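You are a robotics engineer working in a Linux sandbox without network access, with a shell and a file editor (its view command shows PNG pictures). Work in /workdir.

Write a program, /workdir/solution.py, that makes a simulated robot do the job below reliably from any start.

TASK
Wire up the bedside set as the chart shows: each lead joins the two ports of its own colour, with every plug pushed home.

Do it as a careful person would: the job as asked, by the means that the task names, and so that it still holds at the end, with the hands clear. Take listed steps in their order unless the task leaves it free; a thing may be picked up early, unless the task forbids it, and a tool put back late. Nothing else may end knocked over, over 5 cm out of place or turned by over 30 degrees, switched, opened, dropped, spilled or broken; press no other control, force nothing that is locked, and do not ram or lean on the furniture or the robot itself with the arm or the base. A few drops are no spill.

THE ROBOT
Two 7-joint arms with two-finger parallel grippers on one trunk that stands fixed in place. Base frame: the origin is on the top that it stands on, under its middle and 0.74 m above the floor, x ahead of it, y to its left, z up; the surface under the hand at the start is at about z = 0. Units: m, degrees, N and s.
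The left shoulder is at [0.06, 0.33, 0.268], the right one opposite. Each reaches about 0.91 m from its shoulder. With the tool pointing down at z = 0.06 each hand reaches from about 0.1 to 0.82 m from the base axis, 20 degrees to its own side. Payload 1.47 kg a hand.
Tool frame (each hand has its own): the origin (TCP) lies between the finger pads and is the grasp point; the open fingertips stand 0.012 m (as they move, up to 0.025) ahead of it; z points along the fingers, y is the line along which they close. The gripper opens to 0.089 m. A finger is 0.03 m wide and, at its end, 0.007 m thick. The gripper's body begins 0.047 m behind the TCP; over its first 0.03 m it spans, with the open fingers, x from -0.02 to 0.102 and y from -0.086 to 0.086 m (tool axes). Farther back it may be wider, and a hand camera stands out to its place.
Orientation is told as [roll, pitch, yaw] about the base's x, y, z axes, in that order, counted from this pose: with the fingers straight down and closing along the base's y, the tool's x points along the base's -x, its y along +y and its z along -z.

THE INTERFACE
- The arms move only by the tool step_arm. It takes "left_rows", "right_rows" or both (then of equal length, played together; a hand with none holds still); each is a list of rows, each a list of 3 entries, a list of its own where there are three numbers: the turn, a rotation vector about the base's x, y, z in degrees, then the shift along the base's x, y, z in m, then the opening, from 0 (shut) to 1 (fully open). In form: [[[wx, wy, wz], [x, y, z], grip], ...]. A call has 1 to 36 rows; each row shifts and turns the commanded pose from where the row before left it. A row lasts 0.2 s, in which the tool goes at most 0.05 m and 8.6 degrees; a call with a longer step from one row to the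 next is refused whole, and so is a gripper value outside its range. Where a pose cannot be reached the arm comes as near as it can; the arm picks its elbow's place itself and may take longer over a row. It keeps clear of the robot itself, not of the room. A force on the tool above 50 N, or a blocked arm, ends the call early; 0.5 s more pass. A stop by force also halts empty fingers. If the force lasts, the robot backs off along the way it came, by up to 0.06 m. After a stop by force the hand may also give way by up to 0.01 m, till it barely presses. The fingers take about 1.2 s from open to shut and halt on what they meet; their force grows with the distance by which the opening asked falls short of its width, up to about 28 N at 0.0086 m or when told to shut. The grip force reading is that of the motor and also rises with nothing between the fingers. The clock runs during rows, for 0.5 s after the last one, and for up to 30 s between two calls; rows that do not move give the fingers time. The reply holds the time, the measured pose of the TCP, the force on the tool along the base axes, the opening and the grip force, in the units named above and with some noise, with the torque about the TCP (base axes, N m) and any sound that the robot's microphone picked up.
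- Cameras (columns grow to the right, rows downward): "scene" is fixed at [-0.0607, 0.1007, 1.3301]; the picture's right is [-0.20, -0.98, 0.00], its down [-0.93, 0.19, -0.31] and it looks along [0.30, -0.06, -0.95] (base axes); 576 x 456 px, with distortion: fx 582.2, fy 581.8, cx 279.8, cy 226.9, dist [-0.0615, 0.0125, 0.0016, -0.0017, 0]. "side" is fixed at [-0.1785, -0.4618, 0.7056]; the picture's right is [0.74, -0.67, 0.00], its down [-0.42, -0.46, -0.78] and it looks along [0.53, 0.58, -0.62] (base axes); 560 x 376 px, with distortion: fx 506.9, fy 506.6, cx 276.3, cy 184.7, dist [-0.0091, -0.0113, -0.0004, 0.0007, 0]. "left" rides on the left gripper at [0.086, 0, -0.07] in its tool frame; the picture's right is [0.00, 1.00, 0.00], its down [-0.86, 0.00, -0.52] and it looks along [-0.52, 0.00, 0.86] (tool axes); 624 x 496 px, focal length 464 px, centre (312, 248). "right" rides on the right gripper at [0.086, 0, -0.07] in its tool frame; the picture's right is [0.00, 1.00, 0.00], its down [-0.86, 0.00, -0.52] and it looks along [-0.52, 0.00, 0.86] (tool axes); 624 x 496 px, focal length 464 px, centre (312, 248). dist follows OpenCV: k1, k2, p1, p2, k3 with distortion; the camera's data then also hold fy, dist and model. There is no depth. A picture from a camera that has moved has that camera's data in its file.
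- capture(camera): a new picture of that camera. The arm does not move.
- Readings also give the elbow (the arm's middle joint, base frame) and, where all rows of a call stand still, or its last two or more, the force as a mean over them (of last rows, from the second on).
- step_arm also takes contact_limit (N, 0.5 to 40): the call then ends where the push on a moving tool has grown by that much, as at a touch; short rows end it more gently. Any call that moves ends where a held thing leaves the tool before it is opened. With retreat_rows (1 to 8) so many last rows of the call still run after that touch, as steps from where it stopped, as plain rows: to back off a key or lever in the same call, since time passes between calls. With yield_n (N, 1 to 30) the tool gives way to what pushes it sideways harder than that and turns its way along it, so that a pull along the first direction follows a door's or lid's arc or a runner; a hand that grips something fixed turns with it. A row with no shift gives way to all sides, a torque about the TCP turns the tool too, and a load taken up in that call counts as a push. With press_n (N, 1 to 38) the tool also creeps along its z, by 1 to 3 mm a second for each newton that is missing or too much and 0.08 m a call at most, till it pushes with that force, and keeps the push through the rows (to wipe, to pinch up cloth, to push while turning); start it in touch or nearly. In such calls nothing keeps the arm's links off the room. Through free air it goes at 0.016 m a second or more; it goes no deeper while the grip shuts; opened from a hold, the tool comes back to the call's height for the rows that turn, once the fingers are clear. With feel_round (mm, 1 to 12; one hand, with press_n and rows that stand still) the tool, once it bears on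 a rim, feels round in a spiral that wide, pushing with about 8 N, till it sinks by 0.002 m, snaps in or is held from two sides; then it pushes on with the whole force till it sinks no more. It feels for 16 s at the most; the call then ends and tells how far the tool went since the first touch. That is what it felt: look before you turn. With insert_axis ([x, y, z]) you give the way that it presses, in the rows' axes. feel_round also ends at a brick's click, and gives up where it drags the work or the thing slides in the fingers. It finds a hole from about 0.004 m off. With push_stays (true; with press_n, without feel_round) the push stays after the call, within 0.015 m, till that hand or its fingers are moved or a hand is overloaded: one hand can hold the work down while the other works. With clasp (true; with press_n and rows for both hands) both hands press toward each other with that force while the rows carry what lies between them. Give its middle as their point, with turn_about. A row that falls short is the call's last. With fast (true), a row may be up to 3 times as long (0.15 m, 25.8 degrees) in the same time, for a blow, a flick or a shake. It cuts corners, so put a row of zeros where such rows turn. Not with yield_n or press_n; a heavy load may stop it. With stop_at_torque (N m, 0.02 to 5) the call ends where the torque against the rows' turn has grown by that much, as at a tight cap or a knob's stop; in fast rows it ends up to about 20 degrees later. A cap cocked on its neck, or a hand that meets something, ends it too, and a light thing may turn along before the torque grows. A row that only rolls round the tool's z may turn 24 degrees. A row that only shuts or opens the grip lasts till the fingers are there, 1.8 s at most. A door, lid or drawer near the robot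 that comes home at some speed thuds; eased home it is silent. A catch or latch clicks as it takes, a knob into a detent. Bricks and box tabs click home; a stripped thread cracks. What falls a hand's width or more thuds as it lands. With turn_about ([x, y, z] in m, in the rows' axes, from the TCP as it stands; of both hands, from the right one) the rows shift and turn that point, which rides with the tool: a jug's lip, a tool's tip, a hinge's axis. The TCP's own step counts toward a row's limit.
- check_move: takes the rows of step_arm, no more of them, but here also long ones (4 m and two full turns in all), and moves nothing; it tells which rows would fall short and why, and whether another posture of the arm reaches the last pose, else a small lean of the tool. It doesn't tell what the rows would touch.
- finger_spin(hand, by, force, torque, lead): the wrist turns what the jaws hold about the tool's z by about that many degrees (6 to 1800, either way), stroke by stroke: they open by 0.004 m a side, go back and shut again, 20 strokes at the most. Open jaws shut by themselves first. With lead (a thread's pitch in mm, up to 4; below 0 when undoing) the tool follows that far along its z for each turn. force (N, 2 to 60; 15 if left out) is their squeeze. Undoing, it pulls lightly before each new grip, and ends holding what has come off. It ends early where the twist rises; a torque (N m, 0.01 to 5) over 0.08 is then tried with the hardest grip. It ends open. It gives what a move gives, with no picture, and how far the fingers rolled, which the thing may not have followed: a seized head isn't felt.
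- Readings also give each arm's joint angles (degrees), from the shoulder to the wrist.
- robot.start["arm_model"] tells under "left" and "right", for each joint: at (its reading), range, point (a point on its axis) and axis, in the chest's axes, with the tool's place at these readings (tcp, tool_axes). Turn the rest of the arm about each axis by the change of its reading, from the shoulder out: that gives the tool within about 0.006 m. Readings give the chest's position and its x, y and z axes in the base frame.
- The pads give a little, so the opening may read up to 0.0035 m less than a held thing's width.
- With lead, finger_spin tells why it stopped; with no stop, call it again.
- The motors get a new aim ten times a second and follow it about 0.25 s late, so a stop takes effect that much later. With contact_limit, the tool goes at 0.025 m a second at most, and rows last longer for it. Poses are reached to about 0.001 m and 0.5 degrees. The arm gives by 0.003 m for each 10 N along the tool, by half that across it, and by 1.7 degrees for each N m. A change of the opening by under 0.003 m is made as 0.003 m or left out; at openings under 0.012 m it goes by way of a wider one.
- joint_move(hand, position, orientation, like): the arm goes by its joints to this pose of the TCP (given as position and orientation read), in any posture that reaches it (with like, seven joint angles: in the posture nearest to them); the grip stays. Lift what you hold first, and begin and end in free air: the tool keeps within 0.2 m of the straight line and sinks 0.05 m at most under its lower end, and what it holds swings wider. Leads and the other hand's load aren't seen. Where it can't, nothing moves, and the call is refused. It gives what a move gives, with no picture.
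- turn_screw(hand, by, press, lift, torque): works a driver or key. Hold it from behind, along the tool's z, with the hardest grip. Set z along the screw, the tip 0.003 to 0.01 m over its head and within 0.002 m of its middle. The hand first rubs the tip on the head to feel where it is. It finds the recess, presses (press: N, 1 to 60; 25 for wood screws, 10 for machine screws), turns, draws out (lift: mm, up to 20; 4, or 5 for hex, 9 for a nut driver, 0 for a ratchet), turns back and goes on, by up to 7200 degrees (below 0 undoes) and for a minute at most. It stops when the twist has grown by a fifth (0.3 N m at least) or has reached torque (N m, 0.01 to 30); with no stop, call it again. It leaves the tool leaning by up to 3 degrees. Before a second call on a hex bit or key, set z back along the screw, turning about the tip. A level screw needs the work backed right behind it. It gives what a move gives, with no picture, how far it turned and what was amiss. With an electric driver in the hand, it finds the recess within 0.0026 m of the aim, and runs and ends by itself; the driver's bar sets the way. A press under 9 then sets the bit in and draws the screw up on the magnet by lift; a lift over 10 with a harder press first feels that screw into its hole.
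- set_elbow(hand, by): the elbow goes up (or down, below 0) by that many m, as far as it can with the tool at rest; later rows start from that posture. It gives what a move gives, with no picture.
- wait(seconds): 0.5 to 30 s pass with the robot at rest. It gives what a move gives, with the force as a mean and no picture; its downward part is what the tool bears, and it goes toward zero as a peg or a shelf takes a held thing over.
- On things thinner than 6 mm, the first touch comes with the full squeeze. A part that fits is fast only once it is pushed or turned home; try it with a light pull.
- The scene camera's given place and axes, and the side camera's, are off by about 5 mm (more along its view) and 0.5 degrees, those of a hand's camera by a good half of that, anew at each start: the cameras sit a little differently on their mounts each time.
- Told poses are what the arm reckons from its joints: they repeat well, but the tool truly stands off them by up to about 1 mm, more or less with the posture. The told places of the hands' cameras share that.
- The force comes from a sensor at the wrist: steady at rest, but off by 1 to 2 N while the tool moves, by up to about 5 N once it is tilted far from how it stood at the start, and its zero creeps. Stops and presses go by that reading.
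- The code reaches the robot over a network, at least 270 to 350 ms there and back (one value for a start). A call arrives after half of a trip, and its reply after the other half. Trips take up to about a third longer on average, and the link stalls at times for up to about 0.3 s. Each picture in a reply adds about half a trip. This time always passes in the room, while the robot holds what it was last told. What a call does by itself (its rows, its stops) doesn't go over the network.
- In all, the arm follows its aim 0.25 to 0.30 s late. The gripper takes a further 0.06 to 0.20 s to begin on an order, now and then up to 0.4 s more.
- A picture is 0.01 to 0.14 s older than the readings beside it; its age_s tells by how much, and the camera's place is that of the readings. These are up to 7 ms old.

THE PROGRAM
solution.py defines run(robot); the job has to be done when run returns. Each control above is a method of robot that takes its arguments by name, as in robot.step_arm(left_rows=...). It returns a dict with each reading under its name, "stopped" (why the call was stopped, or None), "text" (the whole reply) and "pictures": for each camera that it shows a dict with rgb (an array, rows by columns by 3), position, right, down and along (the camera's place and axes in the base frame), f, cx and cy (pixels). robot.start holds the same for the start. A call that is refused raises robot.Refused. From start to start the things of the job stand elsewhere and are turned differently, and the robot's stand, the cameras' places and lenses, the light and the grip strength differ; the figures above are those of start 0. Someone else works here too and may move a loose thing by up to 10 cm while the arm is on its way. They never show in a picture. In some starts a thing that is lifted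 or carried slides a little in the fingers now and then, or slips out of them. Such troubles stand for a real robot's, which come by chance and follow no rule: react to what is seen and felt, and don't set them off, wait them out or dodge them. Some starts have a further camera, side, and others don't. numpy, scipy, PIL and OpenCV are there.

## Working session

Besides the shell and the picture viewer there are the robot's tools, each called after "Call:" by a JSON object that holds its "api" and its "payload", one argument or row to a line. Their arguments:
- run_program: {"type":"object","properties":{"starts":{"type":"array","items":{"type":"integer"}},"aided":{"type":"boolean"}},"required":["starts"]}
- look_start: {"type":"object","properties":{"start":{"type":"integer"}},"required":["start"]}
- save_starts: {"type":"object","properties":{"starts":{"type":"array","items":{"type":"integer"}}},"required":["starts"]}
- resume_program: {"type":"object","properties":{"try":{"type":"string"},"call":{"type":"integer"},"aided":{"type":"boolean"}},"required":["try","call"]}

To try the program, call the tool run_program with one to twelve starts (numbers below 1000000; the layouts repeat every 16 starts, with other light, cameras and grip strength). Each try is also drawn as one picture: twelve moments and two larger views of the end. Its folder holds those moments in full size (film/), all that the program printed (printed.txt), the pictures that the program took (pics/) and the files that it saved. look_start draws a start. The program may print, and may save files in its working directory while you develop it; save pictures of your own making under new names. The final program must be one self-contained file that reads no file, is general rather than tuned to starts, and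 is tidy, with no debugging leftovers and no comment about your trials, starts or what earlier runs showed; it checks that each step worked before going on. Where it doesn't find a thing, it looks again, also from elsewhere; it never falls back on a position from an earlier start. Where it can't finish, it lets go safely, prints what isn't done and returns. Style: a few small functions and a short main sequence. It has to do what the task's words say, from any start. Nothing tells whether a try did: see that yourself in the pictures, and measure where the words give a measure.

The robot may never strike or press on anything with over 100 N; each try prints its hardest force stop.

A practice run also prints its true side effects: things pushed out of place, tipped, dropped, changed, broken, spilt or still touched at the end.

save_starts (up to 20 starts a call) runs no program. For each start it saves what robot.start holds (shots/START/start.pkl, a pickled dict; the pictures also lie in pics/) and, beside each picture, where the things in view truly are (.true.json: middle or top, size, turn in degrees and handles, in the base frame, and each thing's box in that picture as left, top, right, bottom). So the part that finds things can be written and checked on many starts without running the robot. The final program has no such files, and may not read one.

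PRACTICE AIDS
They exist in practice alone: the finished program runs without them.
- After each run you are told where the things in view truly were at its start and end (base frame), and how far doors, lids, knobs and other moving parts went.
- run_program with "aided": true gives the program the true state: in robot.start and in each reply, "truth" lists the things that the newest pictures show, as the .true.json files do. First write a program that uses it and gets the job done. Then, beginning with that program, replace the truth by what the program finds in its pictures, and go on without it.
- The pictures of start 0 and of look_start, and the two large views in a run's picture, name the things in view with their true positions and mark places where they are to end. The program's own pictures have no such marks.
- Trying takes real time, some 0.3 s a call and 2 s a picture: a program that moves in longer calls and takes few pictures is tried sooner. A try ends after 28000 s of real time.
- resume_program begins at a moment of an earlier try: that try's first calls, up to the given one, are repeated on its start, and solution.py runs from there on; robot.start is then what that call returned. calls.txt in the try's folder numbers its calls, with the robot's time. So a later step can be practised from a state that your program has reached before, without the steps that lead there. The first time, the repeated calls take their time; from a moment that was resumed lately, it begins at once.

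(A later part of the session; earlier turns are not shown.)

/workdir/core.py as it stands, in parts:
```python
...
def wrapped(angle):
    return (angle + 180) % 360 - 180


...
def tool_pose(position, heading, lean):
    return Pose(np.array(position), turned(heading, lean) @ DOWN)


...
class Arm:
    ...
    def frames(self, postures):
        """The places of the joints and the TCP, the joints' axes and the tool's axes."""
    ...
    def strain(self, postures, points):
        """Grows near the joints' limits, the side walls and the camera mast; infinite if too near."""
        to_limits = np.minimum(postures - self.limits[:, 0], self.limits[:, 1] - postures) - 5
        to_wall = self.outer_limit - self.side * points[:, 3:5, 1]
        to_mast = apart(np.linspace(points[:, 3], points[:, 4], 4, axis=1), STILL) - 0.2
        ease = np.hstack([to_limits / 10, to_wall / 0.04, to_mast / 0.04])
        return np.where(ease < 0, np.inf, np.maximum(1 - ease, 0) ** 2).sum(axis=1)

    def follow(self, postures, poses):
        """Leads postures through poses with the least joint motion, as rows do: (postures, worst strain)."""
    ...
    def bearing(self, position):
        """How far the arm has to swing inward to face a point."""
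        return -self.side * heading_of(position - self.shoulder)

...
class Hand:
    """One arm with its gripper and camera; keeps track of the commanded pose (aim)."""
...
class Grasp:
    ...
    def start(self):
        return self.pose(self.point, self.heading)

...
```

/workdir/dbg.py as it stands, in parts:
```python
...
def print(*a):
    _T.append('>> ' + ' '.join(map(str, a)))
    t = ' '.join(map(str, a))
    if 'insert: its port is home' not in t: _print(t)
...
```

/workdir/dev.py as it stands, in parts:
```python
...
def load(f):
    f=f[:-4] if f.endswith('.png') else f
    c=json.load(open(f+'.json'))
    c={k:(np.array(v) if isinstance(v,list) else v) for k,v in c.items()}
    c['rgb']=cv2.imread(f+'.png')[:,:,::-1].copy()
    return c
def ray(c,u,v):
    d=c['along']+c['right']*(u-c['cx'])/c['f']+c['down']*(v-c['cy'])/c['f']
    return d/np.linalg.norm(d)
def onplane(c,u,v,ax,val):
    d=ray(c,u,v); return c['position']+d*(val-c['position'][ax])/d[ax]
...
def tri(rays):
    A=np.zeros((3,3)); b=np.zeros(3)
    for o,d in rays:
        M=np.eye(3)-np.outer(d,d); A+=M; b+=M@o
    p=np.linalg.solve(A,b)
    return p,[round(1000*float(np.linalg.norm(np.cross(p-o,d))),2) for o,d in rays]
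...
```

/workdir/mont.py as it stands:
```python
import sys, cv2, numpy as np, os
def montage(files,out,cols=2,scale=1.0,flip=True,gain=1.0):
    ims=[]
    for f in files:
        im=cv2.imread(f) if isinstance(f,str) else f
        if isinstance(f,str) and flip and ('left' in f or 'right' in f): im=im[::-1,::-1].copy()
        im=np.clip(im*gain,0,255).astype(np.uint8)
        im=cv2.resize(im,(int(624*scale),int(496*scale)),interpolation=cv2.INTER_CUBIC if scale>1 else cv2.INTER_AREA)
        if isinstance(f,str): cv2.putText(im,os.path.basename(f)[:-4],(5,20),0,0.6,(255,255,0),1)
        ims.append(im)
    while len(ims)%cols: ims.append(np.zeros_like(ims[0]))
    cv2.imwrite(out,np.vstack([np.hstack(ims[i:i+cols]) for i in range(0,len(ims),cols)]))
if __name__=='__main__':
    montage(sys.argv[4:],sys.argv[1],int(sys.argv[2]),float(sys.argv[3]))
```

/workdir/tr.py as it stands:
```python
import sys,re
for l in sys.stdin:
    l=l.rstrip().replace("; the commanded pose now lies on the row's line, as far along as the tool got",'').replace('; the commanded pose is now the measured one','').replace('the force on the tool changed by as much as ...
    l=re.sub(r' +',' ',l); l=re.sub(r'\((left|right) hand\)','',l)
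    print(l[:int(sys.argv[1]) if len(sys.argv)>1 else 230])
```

View /workdir/v/a.png

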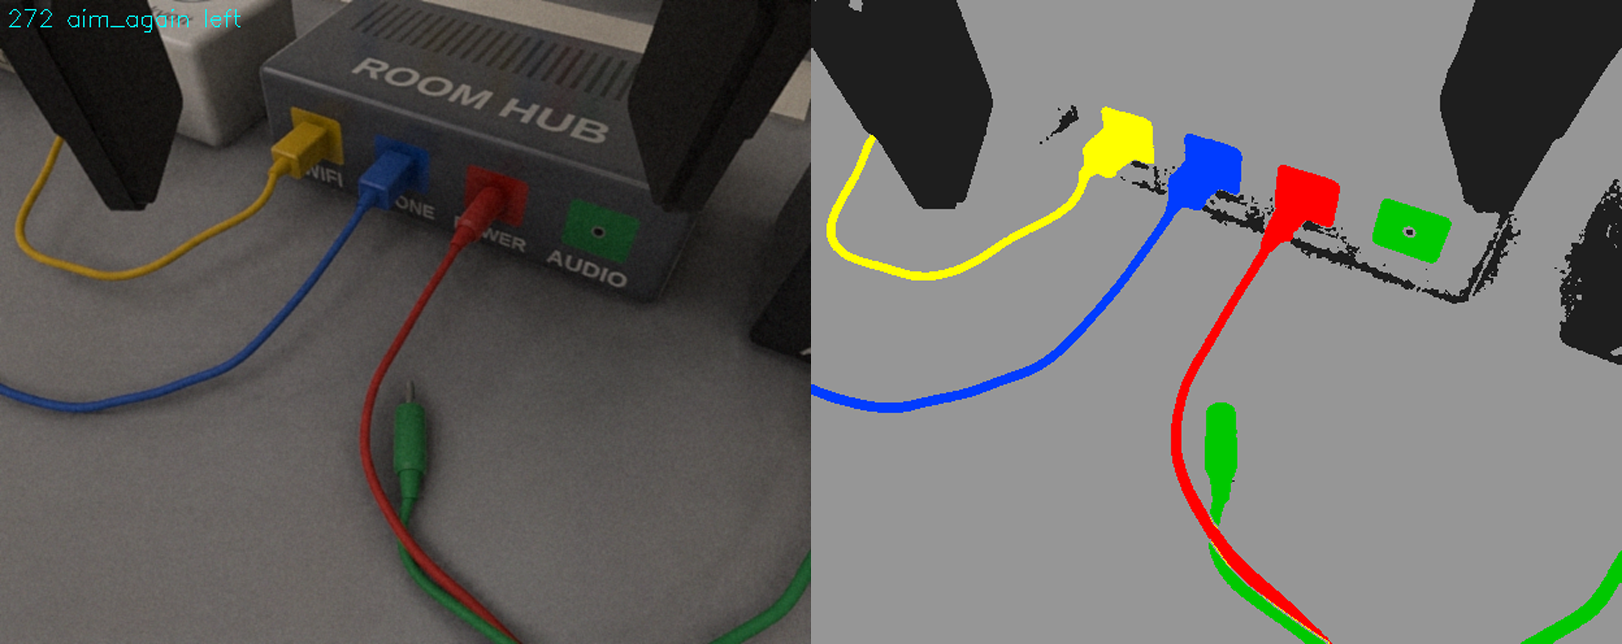

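```bash
cd /workdir && cat > t2.py <<'E'
import pickle
from core import *
class R:
    def __init__(s,n): s.start=pickle.load(open(f'shots/{n}/start.pkl','rb'))
rb=R(7); h=Hand(rb,'right'); a=h.arm; print(a.limits); print(a.shoulder, a.points.round(3))
a.outer_limit=0.53
np.set_printoptions(precision=2,suppress=True,linewidth=200)
for pos in ([0.354,-0.33,0.056],[0.31,-0.33,0.076],[0.294,-0.33,0.076],[0.28,-0.33,0.027],[0.28,-0.33,0.16]):
    pose=tool_pose(pos,0,-8)
    sw=np.arange(-72.0,73,12); b=a.bearing(pose.position)
    seeds=np.array([[b+s,-30,-s,135,0,60,b-180] for s in sw])
    P=wrapped(a.follow(seeds,[pose])[0]); pts,_,_=a.frames(P)
    print(pos)
    for p,q,s in zip(P,pts,a.strain(P,pts)): print('  ',p.round(),q[3],q[4],round(s,2))
E
python3 t2.py; grep -n -E '^(## (next_pick|NOTRAVEL)|>>)|REFUSED|check|force' runs/021_start55/trace.txt | python3 tr.py 210 | head -40
```

```text
[[-175.  175.]
 [-116.  118.]
 [-175.  175.]
 [  -3.  181.]
 [-175.  175.]
 [ -95.  178.]
 [-175.  175.]]
[ 0.0601 -0.3298  0.2679] [[ 0.06  -0.33   0.268]
 [ 0.06  -0.33   0.268]
 [-0.036 -0.546  0.44 ]
 [ 0.002 -0.536  0.474]
 [ 0.283 -0.358  0.587]
 [ 0.283 -0.358  0.587]
 [ 0.342 -0.311  0.49 ]
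 [ 0.343 -0.311  0.34 ]]
[0.354, -0.33, 0.056]
   [-35. -21.  45. 169.  37.  22. 155.] [ 0.02 -0.26  0.55] [ 0.25 -0.3   0.29] 0.09
   [-32. -20.  41. 169.  34.  22. 157.] [ 0.02 -0.27  0.56] [ 0.25 -0.3   0.29] 0.12
   [-27. -19.  35. 170.  29.  21. 160.] [ 0.02 -0.28  0.56] [ 0.25 -0.3   0.29] 0.15
   [-21. -18.  27. 170.  23.  19. 165.] [ 0.02 -0.29  0.56] [ 0.25 -0.31  0.29] 0.39
   [-14. -18.  19. 171.  16.  19. 169.] [ 0.02 -0.3   0.56] [ 0.25 -0.32  0.29] 1.1
   [ -7. -17.   9. 171.   8.  18. 175.] [ 0.02 -0.32  0.56] [ 0.24 -0.32  0.29] inf
   [ -0. -17.  -0. 171.   0.  18. 180.] [ 0.02 -0.33  0.56] [ 0.24 -0.33  0.29] inf
   [   7.  -17.   -9.  171.   -8.   18. -175.] [ 0.02 -0.34  0.56] [ 0.24 -0.34  0.29] inf
   [  14.  -18.  -19.  171.  -16.   19. -170.] [ 0.02 -0.36  0.56] [ 0.25 -0.34  0.29] 1.12
   [  21.  -18.  -27.  170.  -23.   19. -165.] [ 0.02 -0.37  0.56] [ 0.25 -0.35  0.29] 0.4
   [  27.  -19.  -35.  170.  -29.   20. -160.] [ 0.02 -0.38  0.56] [ 0.25 -0.36  0.29] 0.15
   [  32.  -20.  -41.  169.  -34.   22. -157.] [ 0.02 -0.39  0.56] [ 0.25 -0.36  0.29] 0.11
   [  35.  -21.  -45.  169.  -37.   22. -155.] [ 0.02 -0.4   0.55] [ 0.25 -0.36  0.29] 0.09
[0.31, -0.33, 0.076]
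   [-25. -40.  37. 177.  40.  35. 155.] [-0.07 -0.24  0.52] [ 0.21 -0.3   0.31] inf
   [-22. -39.  34. 177.  37.  34. 157.] [-0.07 -0.25  0.52] [ 0.21 -0.3   0.31] inf
   [-19. -38.  29. 177.  32.  33. 160.] [-0.07 -0.26  0.53] [ 0.2  -0.3   0.31] inf
   [-15. -37.  23. 178.  26.  31. 164.] [-0.07 -0.28  0.53] [ 0.2  -0.31  0.31] inf
   [-10. -36.  16. 178.  18.  30. 169.] [-0.07 -0.29  0.53] [ 0.2  -0.32  0.31] inf
   [ -5. -36.   8. 178.   9.  29. 174.] [-0.07 -0.31  0.54] [ 0.2  -0.32  0.31] inf
   [ -0. -36.  -0. 179.   0.  29. 180.] [-0.07 -0.33  0.54] [ 0.2  -0.33  0.31] inf
   [   5.  -36.   -8.  178.   -9.   29. -174.] [-0.07 -0.35  0.54] [ 0.2  -0.34  0.31] inf
   [  10.  -36.  -16.  178.  -18.   30. -169.] [-0.07 -0.37  0.53] [ 0.2  -0.34  0.31] inf
   [  15.  -37.  -23.  178.  -25.   31. -164.] [-0.07 -0.38  0.53] [ 0.2  -0.35  0.31] inf
   [  19.  -38.  -29.  177.  -32.   33. -160.] [-0.07 -0.4   0.53] [ 0.2  -0.36  0.31] inf
   [  22.  -39.  -34.  177.  -37.   34. -157.] [-0.07 -0.41  0.52] [ 0.21 -0.36  0.31] inf
   [  24.  -40.  -37.  177.  -40.   35. -155.] [-0.07 -0.42  0.52] [ 0.21 -0.36  0.31] inf
[0.294, -0.33, 0.076]
   [-22. -46.  36. 180.  40.  39. 155.] [-0.1  -0.24  0.5 ] [ 0.19 -0.3   0.31] inf
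   [-20. -45.  33. 180.  37.  38. 157.] [-0.1  -0.24  0.51] [ 0.19 -0.3   0.31] inf
   [ -17.  -44.   28. -180.   32.   36.  160.] [-0.1  -0.26  0.51] [ 0.19 -0.3   0.31] inf
   [ -13.  -43.   22. -179.   26.   35.  164.] [-0.1  -0.27  0.52] [ 0.19 -0.31  0.31] inf
   [  -9.  -42.   15. -179.   18.   33.  169.] [-0.1  -0.29  0.52] [ 0.19 -0.32  0.31] inf
   [  -4.  -42.    8. -179.    9.   32.  174.] [-0.1  -0.31  0.52] [ 0.18 -0.32  0.31] inf
   [  -0.  -42.   -0. -178.    0.   32.  180.] [-0.1  -0.33  0.52] [ 0.18 -0.33  0.31] inf
   [   4.  -42.   -8. -179.   -9.   32. -175.] [-0.1  -0.35  0.52] [ 0.18 -0.34  0.31] inf
   [   8.  -42.  -15. -179.  -18.   33. -169.] [-0.1  -0.37  0.52] [ 0.19 -0.34  0.31] inf
   [  13.  -43.  -22. -179.  -26.   34. -164.] [-0.1  -0.39  0.52] [ 0.19 -0.35  0.31] inf
   [  16.  -44.  -28. -180.  -32.   36. -160.] [-0.1  -0.4   0.51] [ 0.19 -0.36  0.31] inf
   [  20.  -45.  -33.  180.  -37.   38. -157.] [-0.1  -0.42  0.51] [ 0.19 -0.36  0.31] inf
   [  21.  -46.  -36.  180.  -40.   39. -156.] [-0.1  -0.42  0.5 ] [ 0.19 -0.36  0.31] inf
[0.28, -0.33, 0.027]
   [ -16.  -27.   37. -177.   50.   18.  151.] [-0.02 -0.27  0.55] [ 0.18 -0.29  0.26] inf
   [ -14.  -27.   33. -177.   46.   17.  154.] [-0.02 -0.28  0.55] [ 0.18 -0.3   0.26] inf
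   [ -11.  -26.   28. -176.   40.   15.  158.] [-0.02 -0.29  0.55] [ 0.18 -0.3   0.26] inf
   [  -7.  -26.   21. -175.   31.   14.  162.] [-0.02 -0.3   0.55] [ 0.17 -0.31  0.26] inf
   [  -5.  -26.   14. -175.   21.   13.  168.] [-0.02 -0.31  0.55] [ 0.17 -0.31  0.26] inf
   [  -2.  -27.    7. -174.   11.   13.  174.] [-0.02 -0.32  0.55] [ 0.17 -0.32  0.26] inf
   [  -0.  -27.   -0. -174.    0.   13.  180.] [-0.02 -0.33  0.55] [ 0.17 -0.33  0.26] inf
   [   2.  -27.   -7. -174.  -11.   13. -174.] [-0.02 -0.34  0.55] [ 0.17 -0.34  0.26] inf
   [   4.  -26.  -14. -175.  -21.   13. -168.] [-0.02 -0.35  0.55] [ 0.17 -0.35  0.26] inf
   [   7.  -26.  -21. -175.  -31.   14. -163.] [-0.02 -0.36  0.55] [ 0.17 -0.35  0.26] inf
   [  10.  -26.  -28. -176.  -40.   15. -158.] [-0.02 -0.37  0.55] [ 0.18 -0.36  0.26] inf
   [  14.  -27.  -33. -177.  -46.   17. -154.] [-0.02 -0.38  0.55] [ 0.18 -0.36  0.26] inf
   [  16.  -27.  -37. -177.  -50.   18. -152.] [-0.02 -0.39  0.55] [ 0.18 -0.37  0.26] inf
[0.28, -0.33, 0.16]
   [-25. -68.  26. 173.  28.  66. 157.] [-0.16 -0.2   0.42] [ 0.18 -0.3   0.39] 0.52
   [-23. -67.  25. 173.  27.  65. 159.] [-0.16 -0.21  0.43] [ 0.18 -0.3   0.39] 0.54
   [-20. -66.  22. 174.  23.  64. 161.] [-0.17 -0.23  0.43] [ 0.17 -0.31  0.39] 0.6
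   [-16. -65.  17. 174.  19.  63. 165.] [-0.17 -0.25  0.44] [ 0.17 -0.31  0.39] 0.89
   [-11. -64.  12. 174.  13.  61. 170.] [-0.17 -0.27  0.44] [ 0.17 -0.32  0.39] 1.6
   [ -6. -63.   6. 174.   7.  61. 175.] [-0.18 -0.3   0.45] [ 0.17 -0.32  0.39] inf
   [ -0. -63.  -0. 175.   0.  60. 180.] [-0.18 -0.33  0.45] [ 0.17 -0.33  0.39] inf
   [   6.  -63.   -6.  174.   -7.   61. -175.] [-0.18 -0.36  0.45] [ 0.17 -0.34  0.39] inf
   [  11.  -64.  -12.  174.  -13.   61. -170.] [-0.17 -0.39  0.44] [ 0.17 -0.34  0.39] 1.62
   [  16.  -65.  -17.  174.  -19.   63. -165.] [-0.17 -0.41  0.44] [ 0.17 -0.35  0.39] 0.9
   [  20.  -66.  -22.  174.  -23.   64. -162.] [-0.17 -0.43  0.43] [ 0.17 -0.35  0.39] 0.6
   [  23.  -67.  -25.  173.  -27.   65. -159.] [-0.16 -0.45  0.43] [ 0.18 -0.36  0.39] 0.54
   [  25.  -68.  -26.  173.  -28.   66. -157.] [-0.16 -0.46  0.42] [ 0.18 -0.36  0.39] 0.52
20:## next_pick [Plug(red [0.3213,-0.3337] h25 m0.73 c28 ->-0.33) Grasp(right carry [0.3149,-0.3367] h25 sk0 le0 cost1.6 end[0.3121,-0.3399] h0)]
28:31 t=54 r step_ take<work_on [0.3152,-0.3374,0.0254] [0.1,0.,25.4] F[-0.4,-0.1,0.5] w0.0212 elb-0.316 j7=148 ["row 6 : TOUCH"]
34:36 t=67 r step_ lay_down<work_on [0.3123,-0.3895,0.0263] [0.1,0.1,0.1] F[0.,-0.4,0.1] w0.0124 elb-0.314 j7=161 ["row 13 : TOUCH"]
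39:>> red plug, right hand, carry: its port is empty
46:## next_pick [Plug(red [0.3186,-0.3878] h2 m0.68 c28 ->-0.33) Grasp(right carry [0.3116,-0.388] h2 sk0 le0 cost2.4 end[0.3124,-0.3899] h0)]
54:53 t=112 r step_ take<work_on [0.3127,-0.3894,0.0256] [0.,0.,2.3] F[-0.2,-0.3,-0.1] w0.0212 elb-0.315 j7=159 ["row 6 : TOUCH"]
60:58 t=123 r step_ lay_down<work_on [0.3127,-0.3896,0.0262] [0.,0.,0.2] F[0.1,-0.4,0.5] w0.0124 elb-0.313 j7=161 ["row 13 : TOUCH"]
65:>> red plug, right hand, carry: its port is empty
72:## next_pick [Plug(blue [0.1991,0.2488] h5 m0.70 c18 ->0.25) Grasp(left carry [0.1921,0.2482] h5 sk0 le30 cost2.4 end[0.3127,0.2255] h5)]
80:75 t=164 l step_ take<work_on [0.2055,0.2487,0.0293] [0.,30.1,4.2] F[0.2,0.1,1.4] w0.0248 elb0.331 j7=-169 ["row 6 : TOUCH"]
91:>> blue plug, left hand, carry: its port is empty
98:## next_pick [Plug(red [0.3186,-0.3874] h3 m0.70 c28 ->-0.33) Grasp(right carry [0.3117,-0.3878] h3 sk0 le0 cost3.4 end[0.3124,-0.3899] h0)]
106:97 t=218 r step_ take<work_on [0.3126,-0.3895,0.0255] [0.1,0.1,2.2] F[-0.8,-0.1,0.6] w0.0216 elb-0.316 j7=160 ["row 6 : TOUCH"]
117:>> red plug, right hand, carry: its port is empty
124:## next_pick [Plug(red [0.3196,-0.3881] h2 m0.69 c28 ->-0.33) Grasp(right carry [0.3126,-0.3883] h2 sk0 le0 cost4.4 end[0.3124,-0.3899] h0)]
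132:119 t=273 r step_ take<work_on [0.313,-0.3896,0.0255] [0.,-0.1,2.5] F[-0.5,-0.1,0.6] w0.022 elb-0.315 j7=159 ["row 6 : TOUCH"]
138:124 t=284 r step_ lay_down<work_on [0.3121,-0.3903,0.0264] [0.,-0.1,0.3] F[-0.4,-0.1,0.7] w0.0124 elb-0.313 j7=161 ["row 13 : TOUCH"]
143:>> red plug, right hand, carry: its port is empty
150:## next_pick [Plug(yellow [0.3169,0.1455] h-22 m0.76 c28 ->0.11) Grasp(left insert [0.3104,0.1482] h-22 sk0 le-8 cost0.1 end[0.3535,0.1104] h0)]
158:141 t=324 l step_ take<work_on [0.3087,0.1479,0.0268] [0.1,-8.,-22.2] F[-0.2,0.8,0.8] w0.0252 elb0.320 j7=-154 ["row 6 : TOUCH"]
176:>> yellow plug, left hand, insert: its port is home
183:## next_pick [Plug(blue [0.3007,-0.0555] h18 m0.81 c28 ->-0.06) Grasp(right insert [0.2941,-0.0577] h18 sk0 le-8 cost0.2 end[0.3539,-0.0592] h0)]
191:169 t=377 r step_ take<work_on [0.2927,-0.0589,0.027] [-0.1,-8.,18.3] F[-0.4,-0.2,0.6] w0.0252 elb-0.283 j7=-133 ["row 6 : TOUCH"]
209:>> blue plug, right hand, insert: its port is home
216:## next_pick [Plug(yellow [0.3011,0.0087] h5 m0.79 c20 ->-0.01) Grasp(left insert [0.2941,0.0081] h5 sk0 le-8 cost0.2 end[0.3536,-0.0094] h0)]
224:197 t=430 l step_ take<work_on [0.2889,0.0052,0.0267] [0.1,-8.,4.9] F[-0.3,0.1,0.7] w0.0248 elb0.252 j7=-100 ["row 6 : TOUCH"]
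234:205 t=444 l step_ push_home<work_on [0.3439,-0.0091,0.0567] [0.1,-7.7,0.1] F[-1.2,0.1,0.2] w0.016 elb0.253 j7=-116 ["row 5 : TOUCH"]
243:>> yellow plug, left hand, insert: its port is home
249:## next_pick [Plug(red [0.3187,-0.3885] h3 m0.69 c28 ->-0.33) Grasp(right carry [0.3117,-0.3888] h3 sk0 le0 cost5.4 end[0.3124,-0.3899] h0)]
257:226 t=492 r step_ take<work_on [0.3125,-0.3899,0.0254] [0.2,0.,3.1] F[-0.8,0.4,0.3] w0.0216 elb-0.315 j7=158 ["row 6 : TOUCH"]
263:231 t=502 r step_ lay_down<work_on [0.3122,-0.3897,0.0263] [-0.4,0.,0.4] F[-0.1,-0.1,-0.1] w0.0124 elb-0.312 j7=162 ["row 13 : TOUCH"]
268:>> red plug, right hand, carry: its port is empty
274:## next_pick [Plug(green [0.3044,-0.2594] h44 m0.71 c28 ->-0.27) Grasp(right carry [0.2994,-0.2642] h44 sk0 le0 cost1.4 end[0.3122,-0.2648] h0)]
282:248 t=548 r step_ take<work_on [0.2986,-0.2645,0.0253] [0.1,-0.1,44.2] F[-0.9,0.1,0.6] w0.0216 elb-0.277 j7=130 ["row 6 : TOUCH"]
288:253 t=559 r step_ lay_down<work_on [0.3125,-0.264,0.0264] [0.,0.1,0.7] F[-0.5,-0.1,0.5] w0.0124 elb-0.253 j7=167 ["row 13 : TOUCH"]
293:>> green plug, right hand, carry: its port is empty
299:## next_pick [Plug(red [0.3191,-0.386] h-6 m0.68 c28 ->-0.33) Grasp(right carry [0.3121,-0.3853] h-6 sk0 le0 cost6.4 end[0.3124,-0.3899] h0)]
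307:270 t=605 r step_ take<work_on [0.313,-0.3866,0.0253] [0.2,0.,-5.5] F[-0.4,-0.1,0.7] w0.0216 elb-0.292 j7=159 ["row 6 : TOUCH"]
318:>> red plug, right hand, carry: its port is empty
324:## next_pick [Plug(blue [0.3052,0.2247] h-10 m0.74 c28 ->0.25) Grasp(right insert [0.2983,0.2258] h-10 sk0 le-8 cost1.6 end[0.3532,0.2452] h0)]Traceback (most recent call last):
  File "/workdir/tr.py", line 5, in <module>
    print(l[:int(sys.argv[1]) if len(sys.argv)>1 else 230])
    ~~~~~^^^^^^^^^^^^^^^^^^^^^^^^^^^^^^^^^^^^^^^^^^^^^^^^^^
BrokenPipeError: [Errno 32] Broken pipe
```

```bash
cd /workdir && grep -E -A2 -B3 '^(335|980|1020) ' runs/021_start55/trace.txt | cut -c1-330; python3 - <<'E'
import json,glob
for f in sorted(glob.glob('shots/7/pics/*scene*.true.json'))+sorted(glob.glob('shots/7/*scene*.true.json')):
    d=json.load(open(f))
    for t in (d if isinstance(d,list) else d.get('things',d)):
        print({k:v for k,v in t.items() if k not in('box','handles')})
    break
E
ls shots/7 shots/7/pics runs/021_start55/film | head -40
```

```text
332 t=734 l step_ withdraw<work_on [0.3557,-0.2748,0.0973] [0.7,-5.7,-0.4] F[-0.5,0.4,0.4] w0.0216 elb0.138 j7=-92  
333 t=738 l step_ withdraw<work_on [0.3456,-0.2744,0.1601] [0.7,-5.7,-0.4] F[-0.5,0.4,0.2] w0.0216 elb0.141 j7=-94  
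334 t=740 l step_ grip<withdraw [0.3459,-0.2743,0.1599] [0.7,-5.7,-0.4] F[-0.6,0.3,0.1] w0.0888 elb0.141 j7=-94  
335 t=742 l joint park<inspect [0.4137,0.2756,0.5618] [1.5,0.1,29.2] F[-0.9,0.5,0.4] w0.0888 elb0.323 j7=-142 dq6 ['the left wrist leant on something, up to 34 N', 'stopped (left hand): the arm was blocked; the commanded pose is now the measured one']
## NOTRAVEL left [0.4,0.29,0.58]
336 t=745 r joint inspect<work_on [0.3445,-0.2741,0.1603] [-0.1,18.,0.4] F[-0.2,-0.4,-0.4] w0.0884 elb-0.408 j7=-160 dq0 
--
## NOTRAVEL right [0.2386,-0.1628,0.36]
## lying_plugs [Plug(red [0.2994,-0.3297] h2 m0.78 c28 ->-0.33)]
## next_pick [Plug(red [0.2994,-0.3297] h2 m0.78 c28 ->-0.33) Grasp(right carry [0.2924,-0.33] h2 sk0 le0 cost13.7 end[0.3121,-0.3299] h0)]
980 t=2163 l joint park<work_on [0.4338,0.2436,0.5594] [0.6,-1.5,27.9] F[0.3,0.2,0.3] w0.0888 elb0.317 j7=-139 dq5 ['the left wrist leant on something, up to 75 N', 'stopped (left hand): the force on the tool passed its limit at 50 N (the readings are from after the stop); the commanded pose is now the measured one']
## NOTRAVEL left [0.4,0.29,0.58]
981 t=2170 r joint aim_again<work_on [0.2893,-0.3302,0.1596] [-0.1,-0.2,2.1] F[-0.4,-0.2,0.] w0.0884 elb-0.218 j7=158 dq1 ['the left wrist leant on something, up to 10 N']
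--
1018 t=2252 l step_ withdraw<work_on [0.2761,-0.3293,0.1598] [-0.1,-8.,0.3] F[0.,0.5,0.] w0.0216 elb0.094 j7=-89  
1019 t=2254 l step_ grip<withdraw [0.2758,-0.3295,0.1595] [-0.1,-8.,0.3] F[0.1,0.5,0.1] w0.0888 elb0.094 j7=-89  
>> red plug, left hand, carry: its port is empty
1020 t=2256 l joint park<run [0.4247,0.2642,0.5604] [1.9,-0.7,28.6] F[-0.2,0.5,-0.7] w0.0888 elb0.320 j7=-141 dq3 ['the left wrist leant on something, up to 15 N', 'stopped (left hand): the force on the tool passed its limit at 50 N (the readings are from after the stop); the commanded pose is now the measured one']
## NOTRAVEL left [0.4,0.29,0.58]
>> Not done: red port at y = -0.33 is empty; green port at y = -0.16 is empty
{'name': 'blue lead', 'centre': [0.146, 0.062, 0.002], 'corners': [[0.106, 0.19, 0.002], [0.187, -0.075, 0.002], [0.28, -0.063, 0.007], [0.174, 0.248, 0.006]], 'top_z': 0.007}
{'name': 'blue plug', 'centre': [0.201, 0.248, 0.007], 'size': [0.016, 0.014, 0.051], 'yaw': -86.0, 'tilt': 90, 'foot_top_z': [0.0, 0.014]}
{'name': 'blue plug', 'centre': [0.302, -0.056, 0.007], 'size': [0.016, 0.014, 0.051], 'yaw': -72.0, 'tilt': 90, 'foot_top_z': [0.0, 0.014]}
{'name': 'yellow lead', 'centre': [0.233, 0.102, 0.003], 'corners': [[0.206, 0.064, 0.002], [0.266, 0.027, 0.007], [0.297, 0.153, 0.007], [0.218, 0.144, 0.002]], 'top_z': 0.007}
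{'name': 'yellow plug', 'centre': [0.319, 0.144, 0.007], 'size': [0.016, 0.014, 0.051], 'yaw': -112.0, 'tilt': 90, 'foot_top_z': [0.0, 0.014]}
{'name': 'yellow plug', 'centre': [0.289, 0.024, 0.007], 'size': [0.016, 0.014, 0.051], 'yaw': -96.0, 'tilt': 90, 'foot_top_z': [0.0, 0.014]}
{'name': 'green lead', 'centre': [0.209, -0.247, 0.005], 'corners': [[0.168, -0.232, 0.008], [0.212, -0.288, 0.002], [0.286, -0.273, 0.006], [0.218, -0.17, 0.008]], 'top_z': 0.008}
{'name': 'green plug', 'centre': [0.24, -0.16, 0.007], 'size': [0.012, 0.012, 0.052], 'yaw': -67.0, 'tilt': 87, 'foot_top_z': [-0.001, 0.014]}
{'name': 'green plug', 'centre': [0.305, -0.259, 0.006], 'size': [0.012, 0.012, 0.052], 'yaw': -53.0, 'tilt': 90, 'foot_top_z': [0.0, 0.013]}
{'name': 'red lead', 'centre': [0.211, -0.23, 0.004], 'corners': [[0.189, -0.13, 0.002], [0.201, -0.317, 0.008], [0.299, -0.348, 0.005], [0.285, -0.104, 0.006]], 'top_z': 0.01}
{'name': 'red plug', 'centre': [0.307, -0.1, 0.006], 'size': [0.012, 0.012, 0.048], 'yaw': -81.0, 'tilt': 90, 'foot_top_z': [0.0, 0.013]}
{'name': 'red plug', 'centre': [0.321, -0.335, 0.006], 'size': [0.012, 0.012, 0.048], 'yaw': -65.0, 'tilt': 90, 'foot_top_z': [-0.001, 0.013]}
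{'name': 'wiring chart', 'centre': [0.641, 0.014, 0.15], 'size': [0.42, 0.08, 0.3], 'yaw': -82.0, 'tilt': 0, 'foot_top_z': [0.0, 0.3]}
{'name': 'cordless handset', 'centre': [0.453, 0.312, 0.078], 'size': [0.044, 0.144, 0.024], 'yaw': -90.0, 'tilt': 0, 'foot_top_z': [0.066, 0.09]}
runs/021_start55/film:
00_0s.png
01_49s.png
02_123s.png
03_206s.png
04_327s.png
05_506s.png
06_782s.png
07_969s.png
08_1196s.png
09_1476s.png
10_1913s.png
11_2256s.png

shots/7:
pics
start.pkl

shots/7/pics:
000_left.json
000_left.png
000_left.true.json
000_right.json
000_right.png
000_right.true.json
000_scene.json
000_scene.png
000_scene.true.json
000_side.json
000_side.png
000_side.true.json
```

View /workdir/runs/021_start55/film.png

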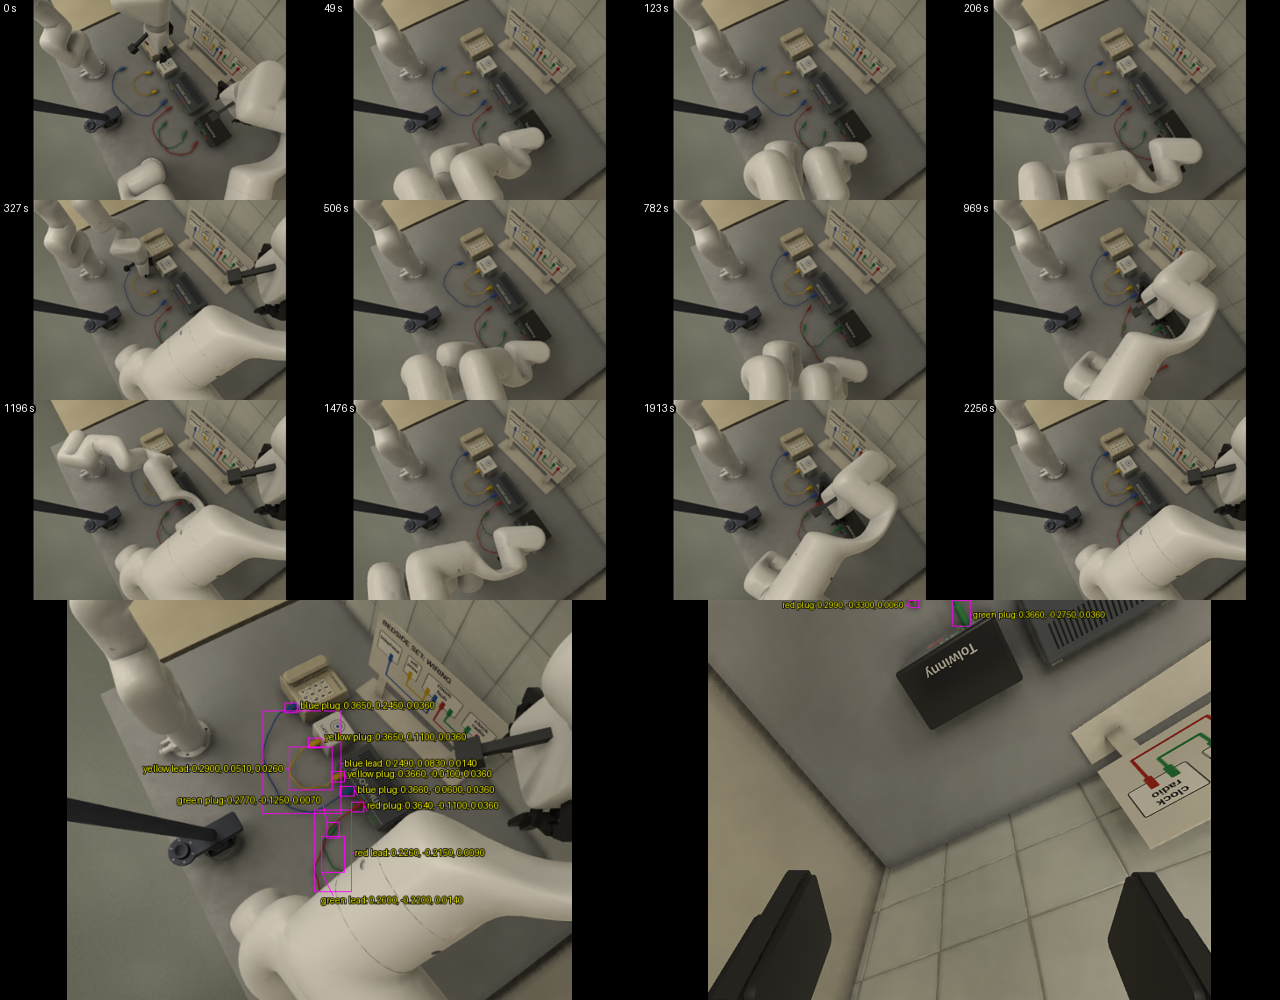

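```bash
cd /workdir && python3 - <<'E'
from mont import montage
import glob
fs=[]
for n in (7,0,10,3): fs+= [f'shots/{n}/pics/000_scene.png']
fs+=[f for n in (7,0,10,3,1,2,4,5) for f in glob.glob(f'shots/{n}/pics/000_side.png')][:2]
montage(fs,'v/a.png',3,0.95,gain=1.3)
E
cat shots/7/pics/000_scene.json | head -c 600
```

```text
{"position": [0.0208, -0.2401, 0.9762], "right": [0.6764, -0.7365, 0.0], "down": [-0.6807, -0.6252, -0.3818], "along": [0.2812, 0.2583, -0.9242], "f": 564.7, "cx": 279.8, "cy": 226.9, "fy": 564.4, "dist": [-0.0615, 0.0125, 0.0016, -0.0017, 0], "model": "radial", "age_s": 0.109}
```

View /workdir/v/a.png

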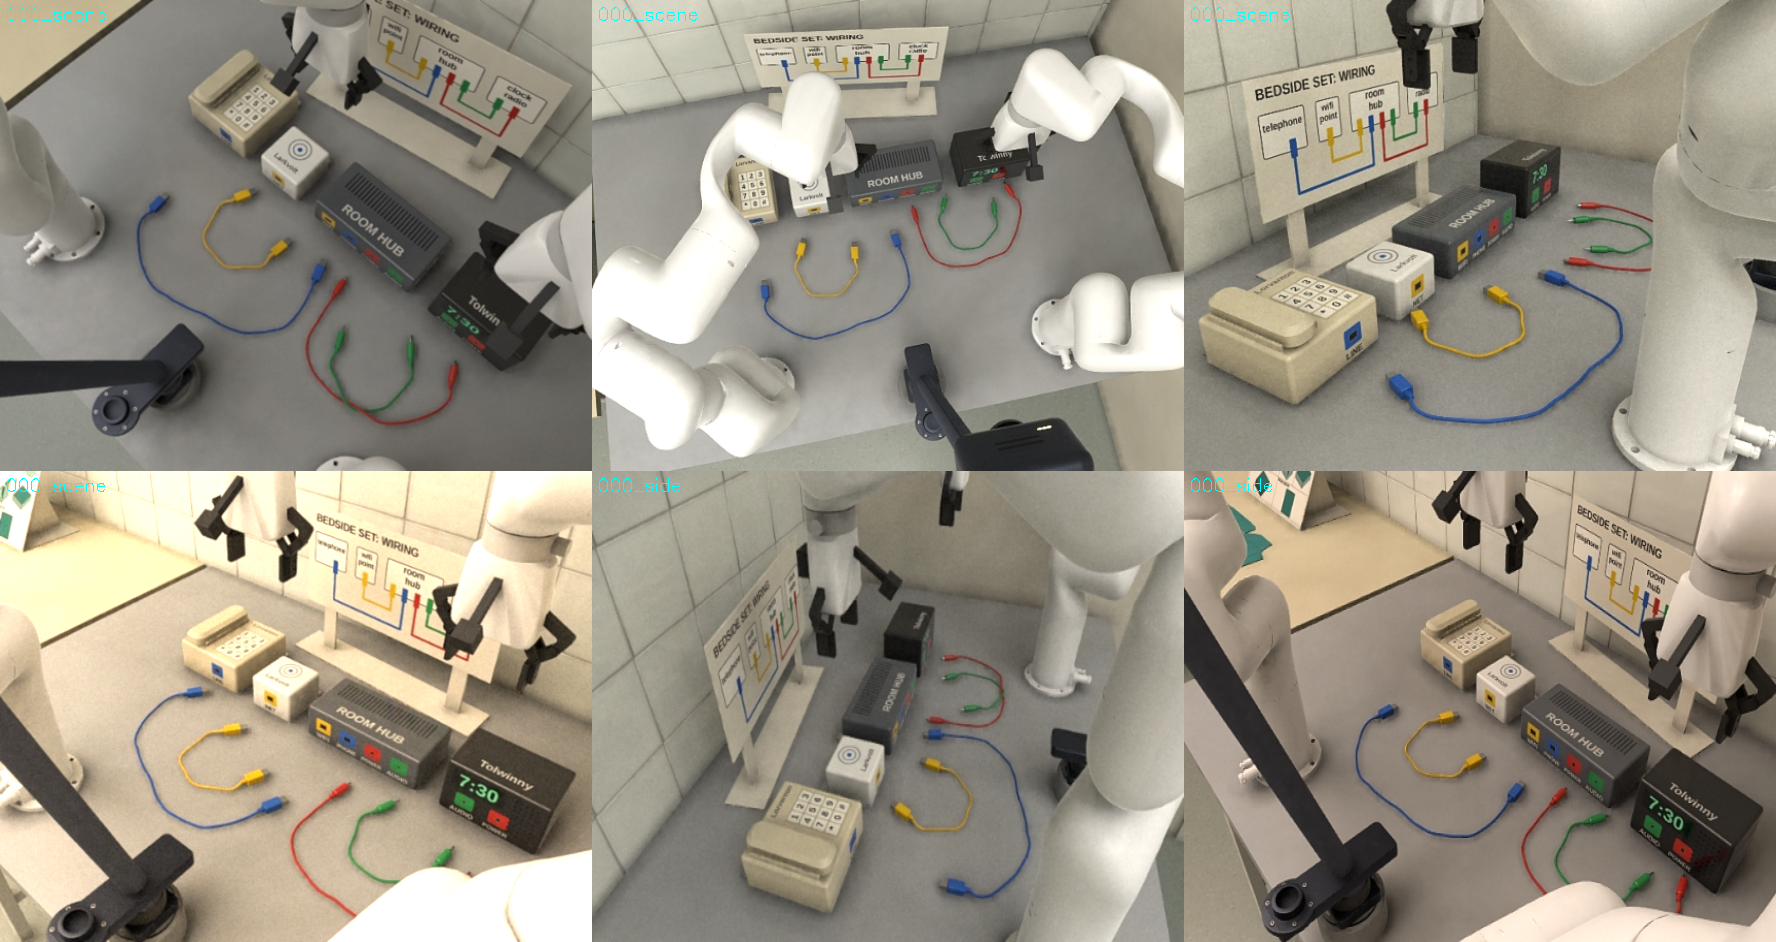

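```bash
cd /workdir && cat > solution.py <<'E'
def run(robot):
    for hand,s in (("left",1),("right",-1)):
        for p,o in (([0.36,0.30,0.40],[0,-80,-10]),([0.36,0.2,0.50],[0,-80,-30])):
            try:
                r=robot.joint_move(hand=hand,position=[p[0],s*p[1],p[2]],orientation=[o[0],o[1],s*o[2]])
                print(r['stopped']); robot.capture(camera=hand)
            except robot.Refused as e: print(e)
        robot.joint_move(hand=hand,position=[0.3,s*0.3,0.35],orientation=[0,0,s*20])
E
```

```text
(no output)
```

Call:
{"api": "run_program", "payload": {
  "starts": [55]
}}

```text
start 55: the program ran to its end; ended at 21 s after 10 calls; force stops 0; side effects: none; picture: runs/022_start55/film.png
truly, at the start (base frame, m): blue lead middle [0.146, 0.062, 0.002]; blue plug middle [0.201, 0.248, 0.007], turned -86.0 degrees; blue plug middle [0.302, -0.056, 0.007], turned -72.0 degrees; yellow lead middle [0.233, 0.102, 0.003]; yellow plug middle [0.319, 0.144, 0.007], turned -112.0 degrees; yellow plug middle [0.289, 0.024, 0.007], turned -96.0 degrees; green lead middle [0.209, -0.247, 0.005]; green plug middle [0.24, -0.16, 0.007], turned -67.0 degrees; green plug middle [0.305, -0.259, 0.006], turned -53.0 degrees; red lead middle [0.211, -0.23, 0.004]; red plug middle [0.307, -0.1, 0.006], turned -81.0 degrees; red plug middle [0.321, -0.335, 0.006], turned -65.0 degrees; wiring chart middle [0.641, 0.014, 0.15], turned -82.0 degrees; cordless handset middle [0.453, 0.312, 0.078], turned -90.0 degrees
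truly, at the end (base frame, m): blue lead middle [0.146, 0.062, 0.002]; blue plug middle [0.201, 0.248, 0.007], turned -86.0 degrees; blue plug middle [0.302, -0.056, 0.007], turned -72.0 degrees; yellow lead middle [0.233, 0.102, 0.003]; yellow plug middle [0.319, 0.144, 0.007], turned -112.0 degrees; yellow plug middle [0.289, 0.024, 0.007], turned -96.0 degrees; green lead middle [0.209, -0.247, 0.005]; green plug middle [0.24, -0.16, 0.007], turned -67.0 degrees; green plug middle [0.305, -0.259, 0.006], turned -53.0 degrees; red lead middle [0.211, -0.23, 0.004]; red plug middle [0.307, -0.1, 0.006], turned -81.0 degrees; red plug middle [0.321, -0.335, 0.006], turned -65.0 degrees; cordless handset middle [0.453, 0.312, 0.078], turned -90.0 degrees
None
None
None
None
```

```bash
cd /workdir && cat core.py dbg.py > solution.py; ls runs/022_start55/pics; python3 - <<'E'
from mont import montage
import glob
fs=[f for f in sorted(glob.glob('runs/022_start55/pics/*.png')) if not f.split('/')[-1].startswith('000')]
montage(fs,'v/a.png',2,1,gain=1.3)
E
```

```text
000_left.json
000_left.png
000_right.json
000_right.png
000_scene.json
000_scene.png
000_side.json
000_side.png
002_left.json
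002_left.png
005_left.json
005_left.png
009_right.json
009_right.png
011_right.json
011_right.png
```

View /workdir/v/a.png

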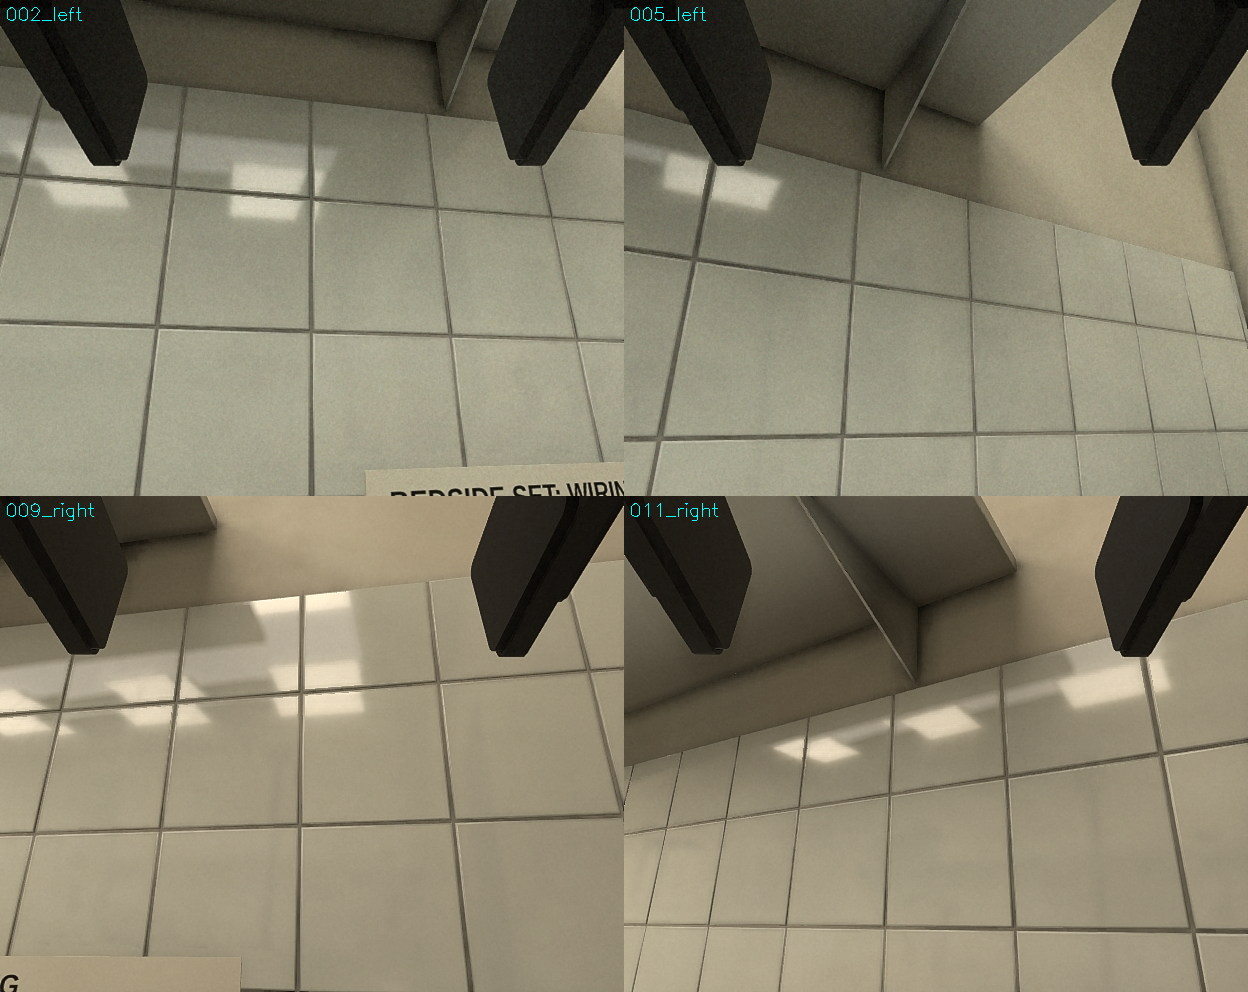

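```bash
cd /workdir && python3 - <<'E'
from dev import *
C={k:load(f'runs/022_start55/pics/{k}.png') for k in('002_left','005_left','009_right','011_right')}
def r(k,u,v): return C[k]['position'],ray(C[k],623-u,495-v)
print('tip',tri([r('002_left',446,109),r('005_left',261,168),r('011_right',293,187)]))
print('top',tri([r('002_left',438,42),r('005_left',260,90),r('011_right',294,110)]))
p,_=tri([r('005_left',354,124),r('009_right',215,35),r('011_right',392,72)]); print('corner',p)
for k,u,v in (('005_left',490,0),('005_left',343,0),('011_right',343,0),('011_right',178,0),('005_left',310,0)):
    print(k,onplane(C[k],623-u,495-v,2,p[2]))
E
```

```text
tip (array([0.74431485, 0.04927289, 0.71994627]), [2.06, 1.83, 0.87])
top (array([0.74693878, 0.04997471, 0.83987681]), [3.53, 2.38, 4.52])
corner [ 0.74309984 -0.09610371  0.83917337]
005_left [ 0.50265972 -0.09857131  0.83917337]
005_left [0.57872516 0.03377523 0.83917337]
011_right [ 0.61248365 -0.09169065  0.83917337]
011_right [0.52709481 0.05639762 0.83917337]
005_left [0.59578871 0.06346414 0.83917337]
```

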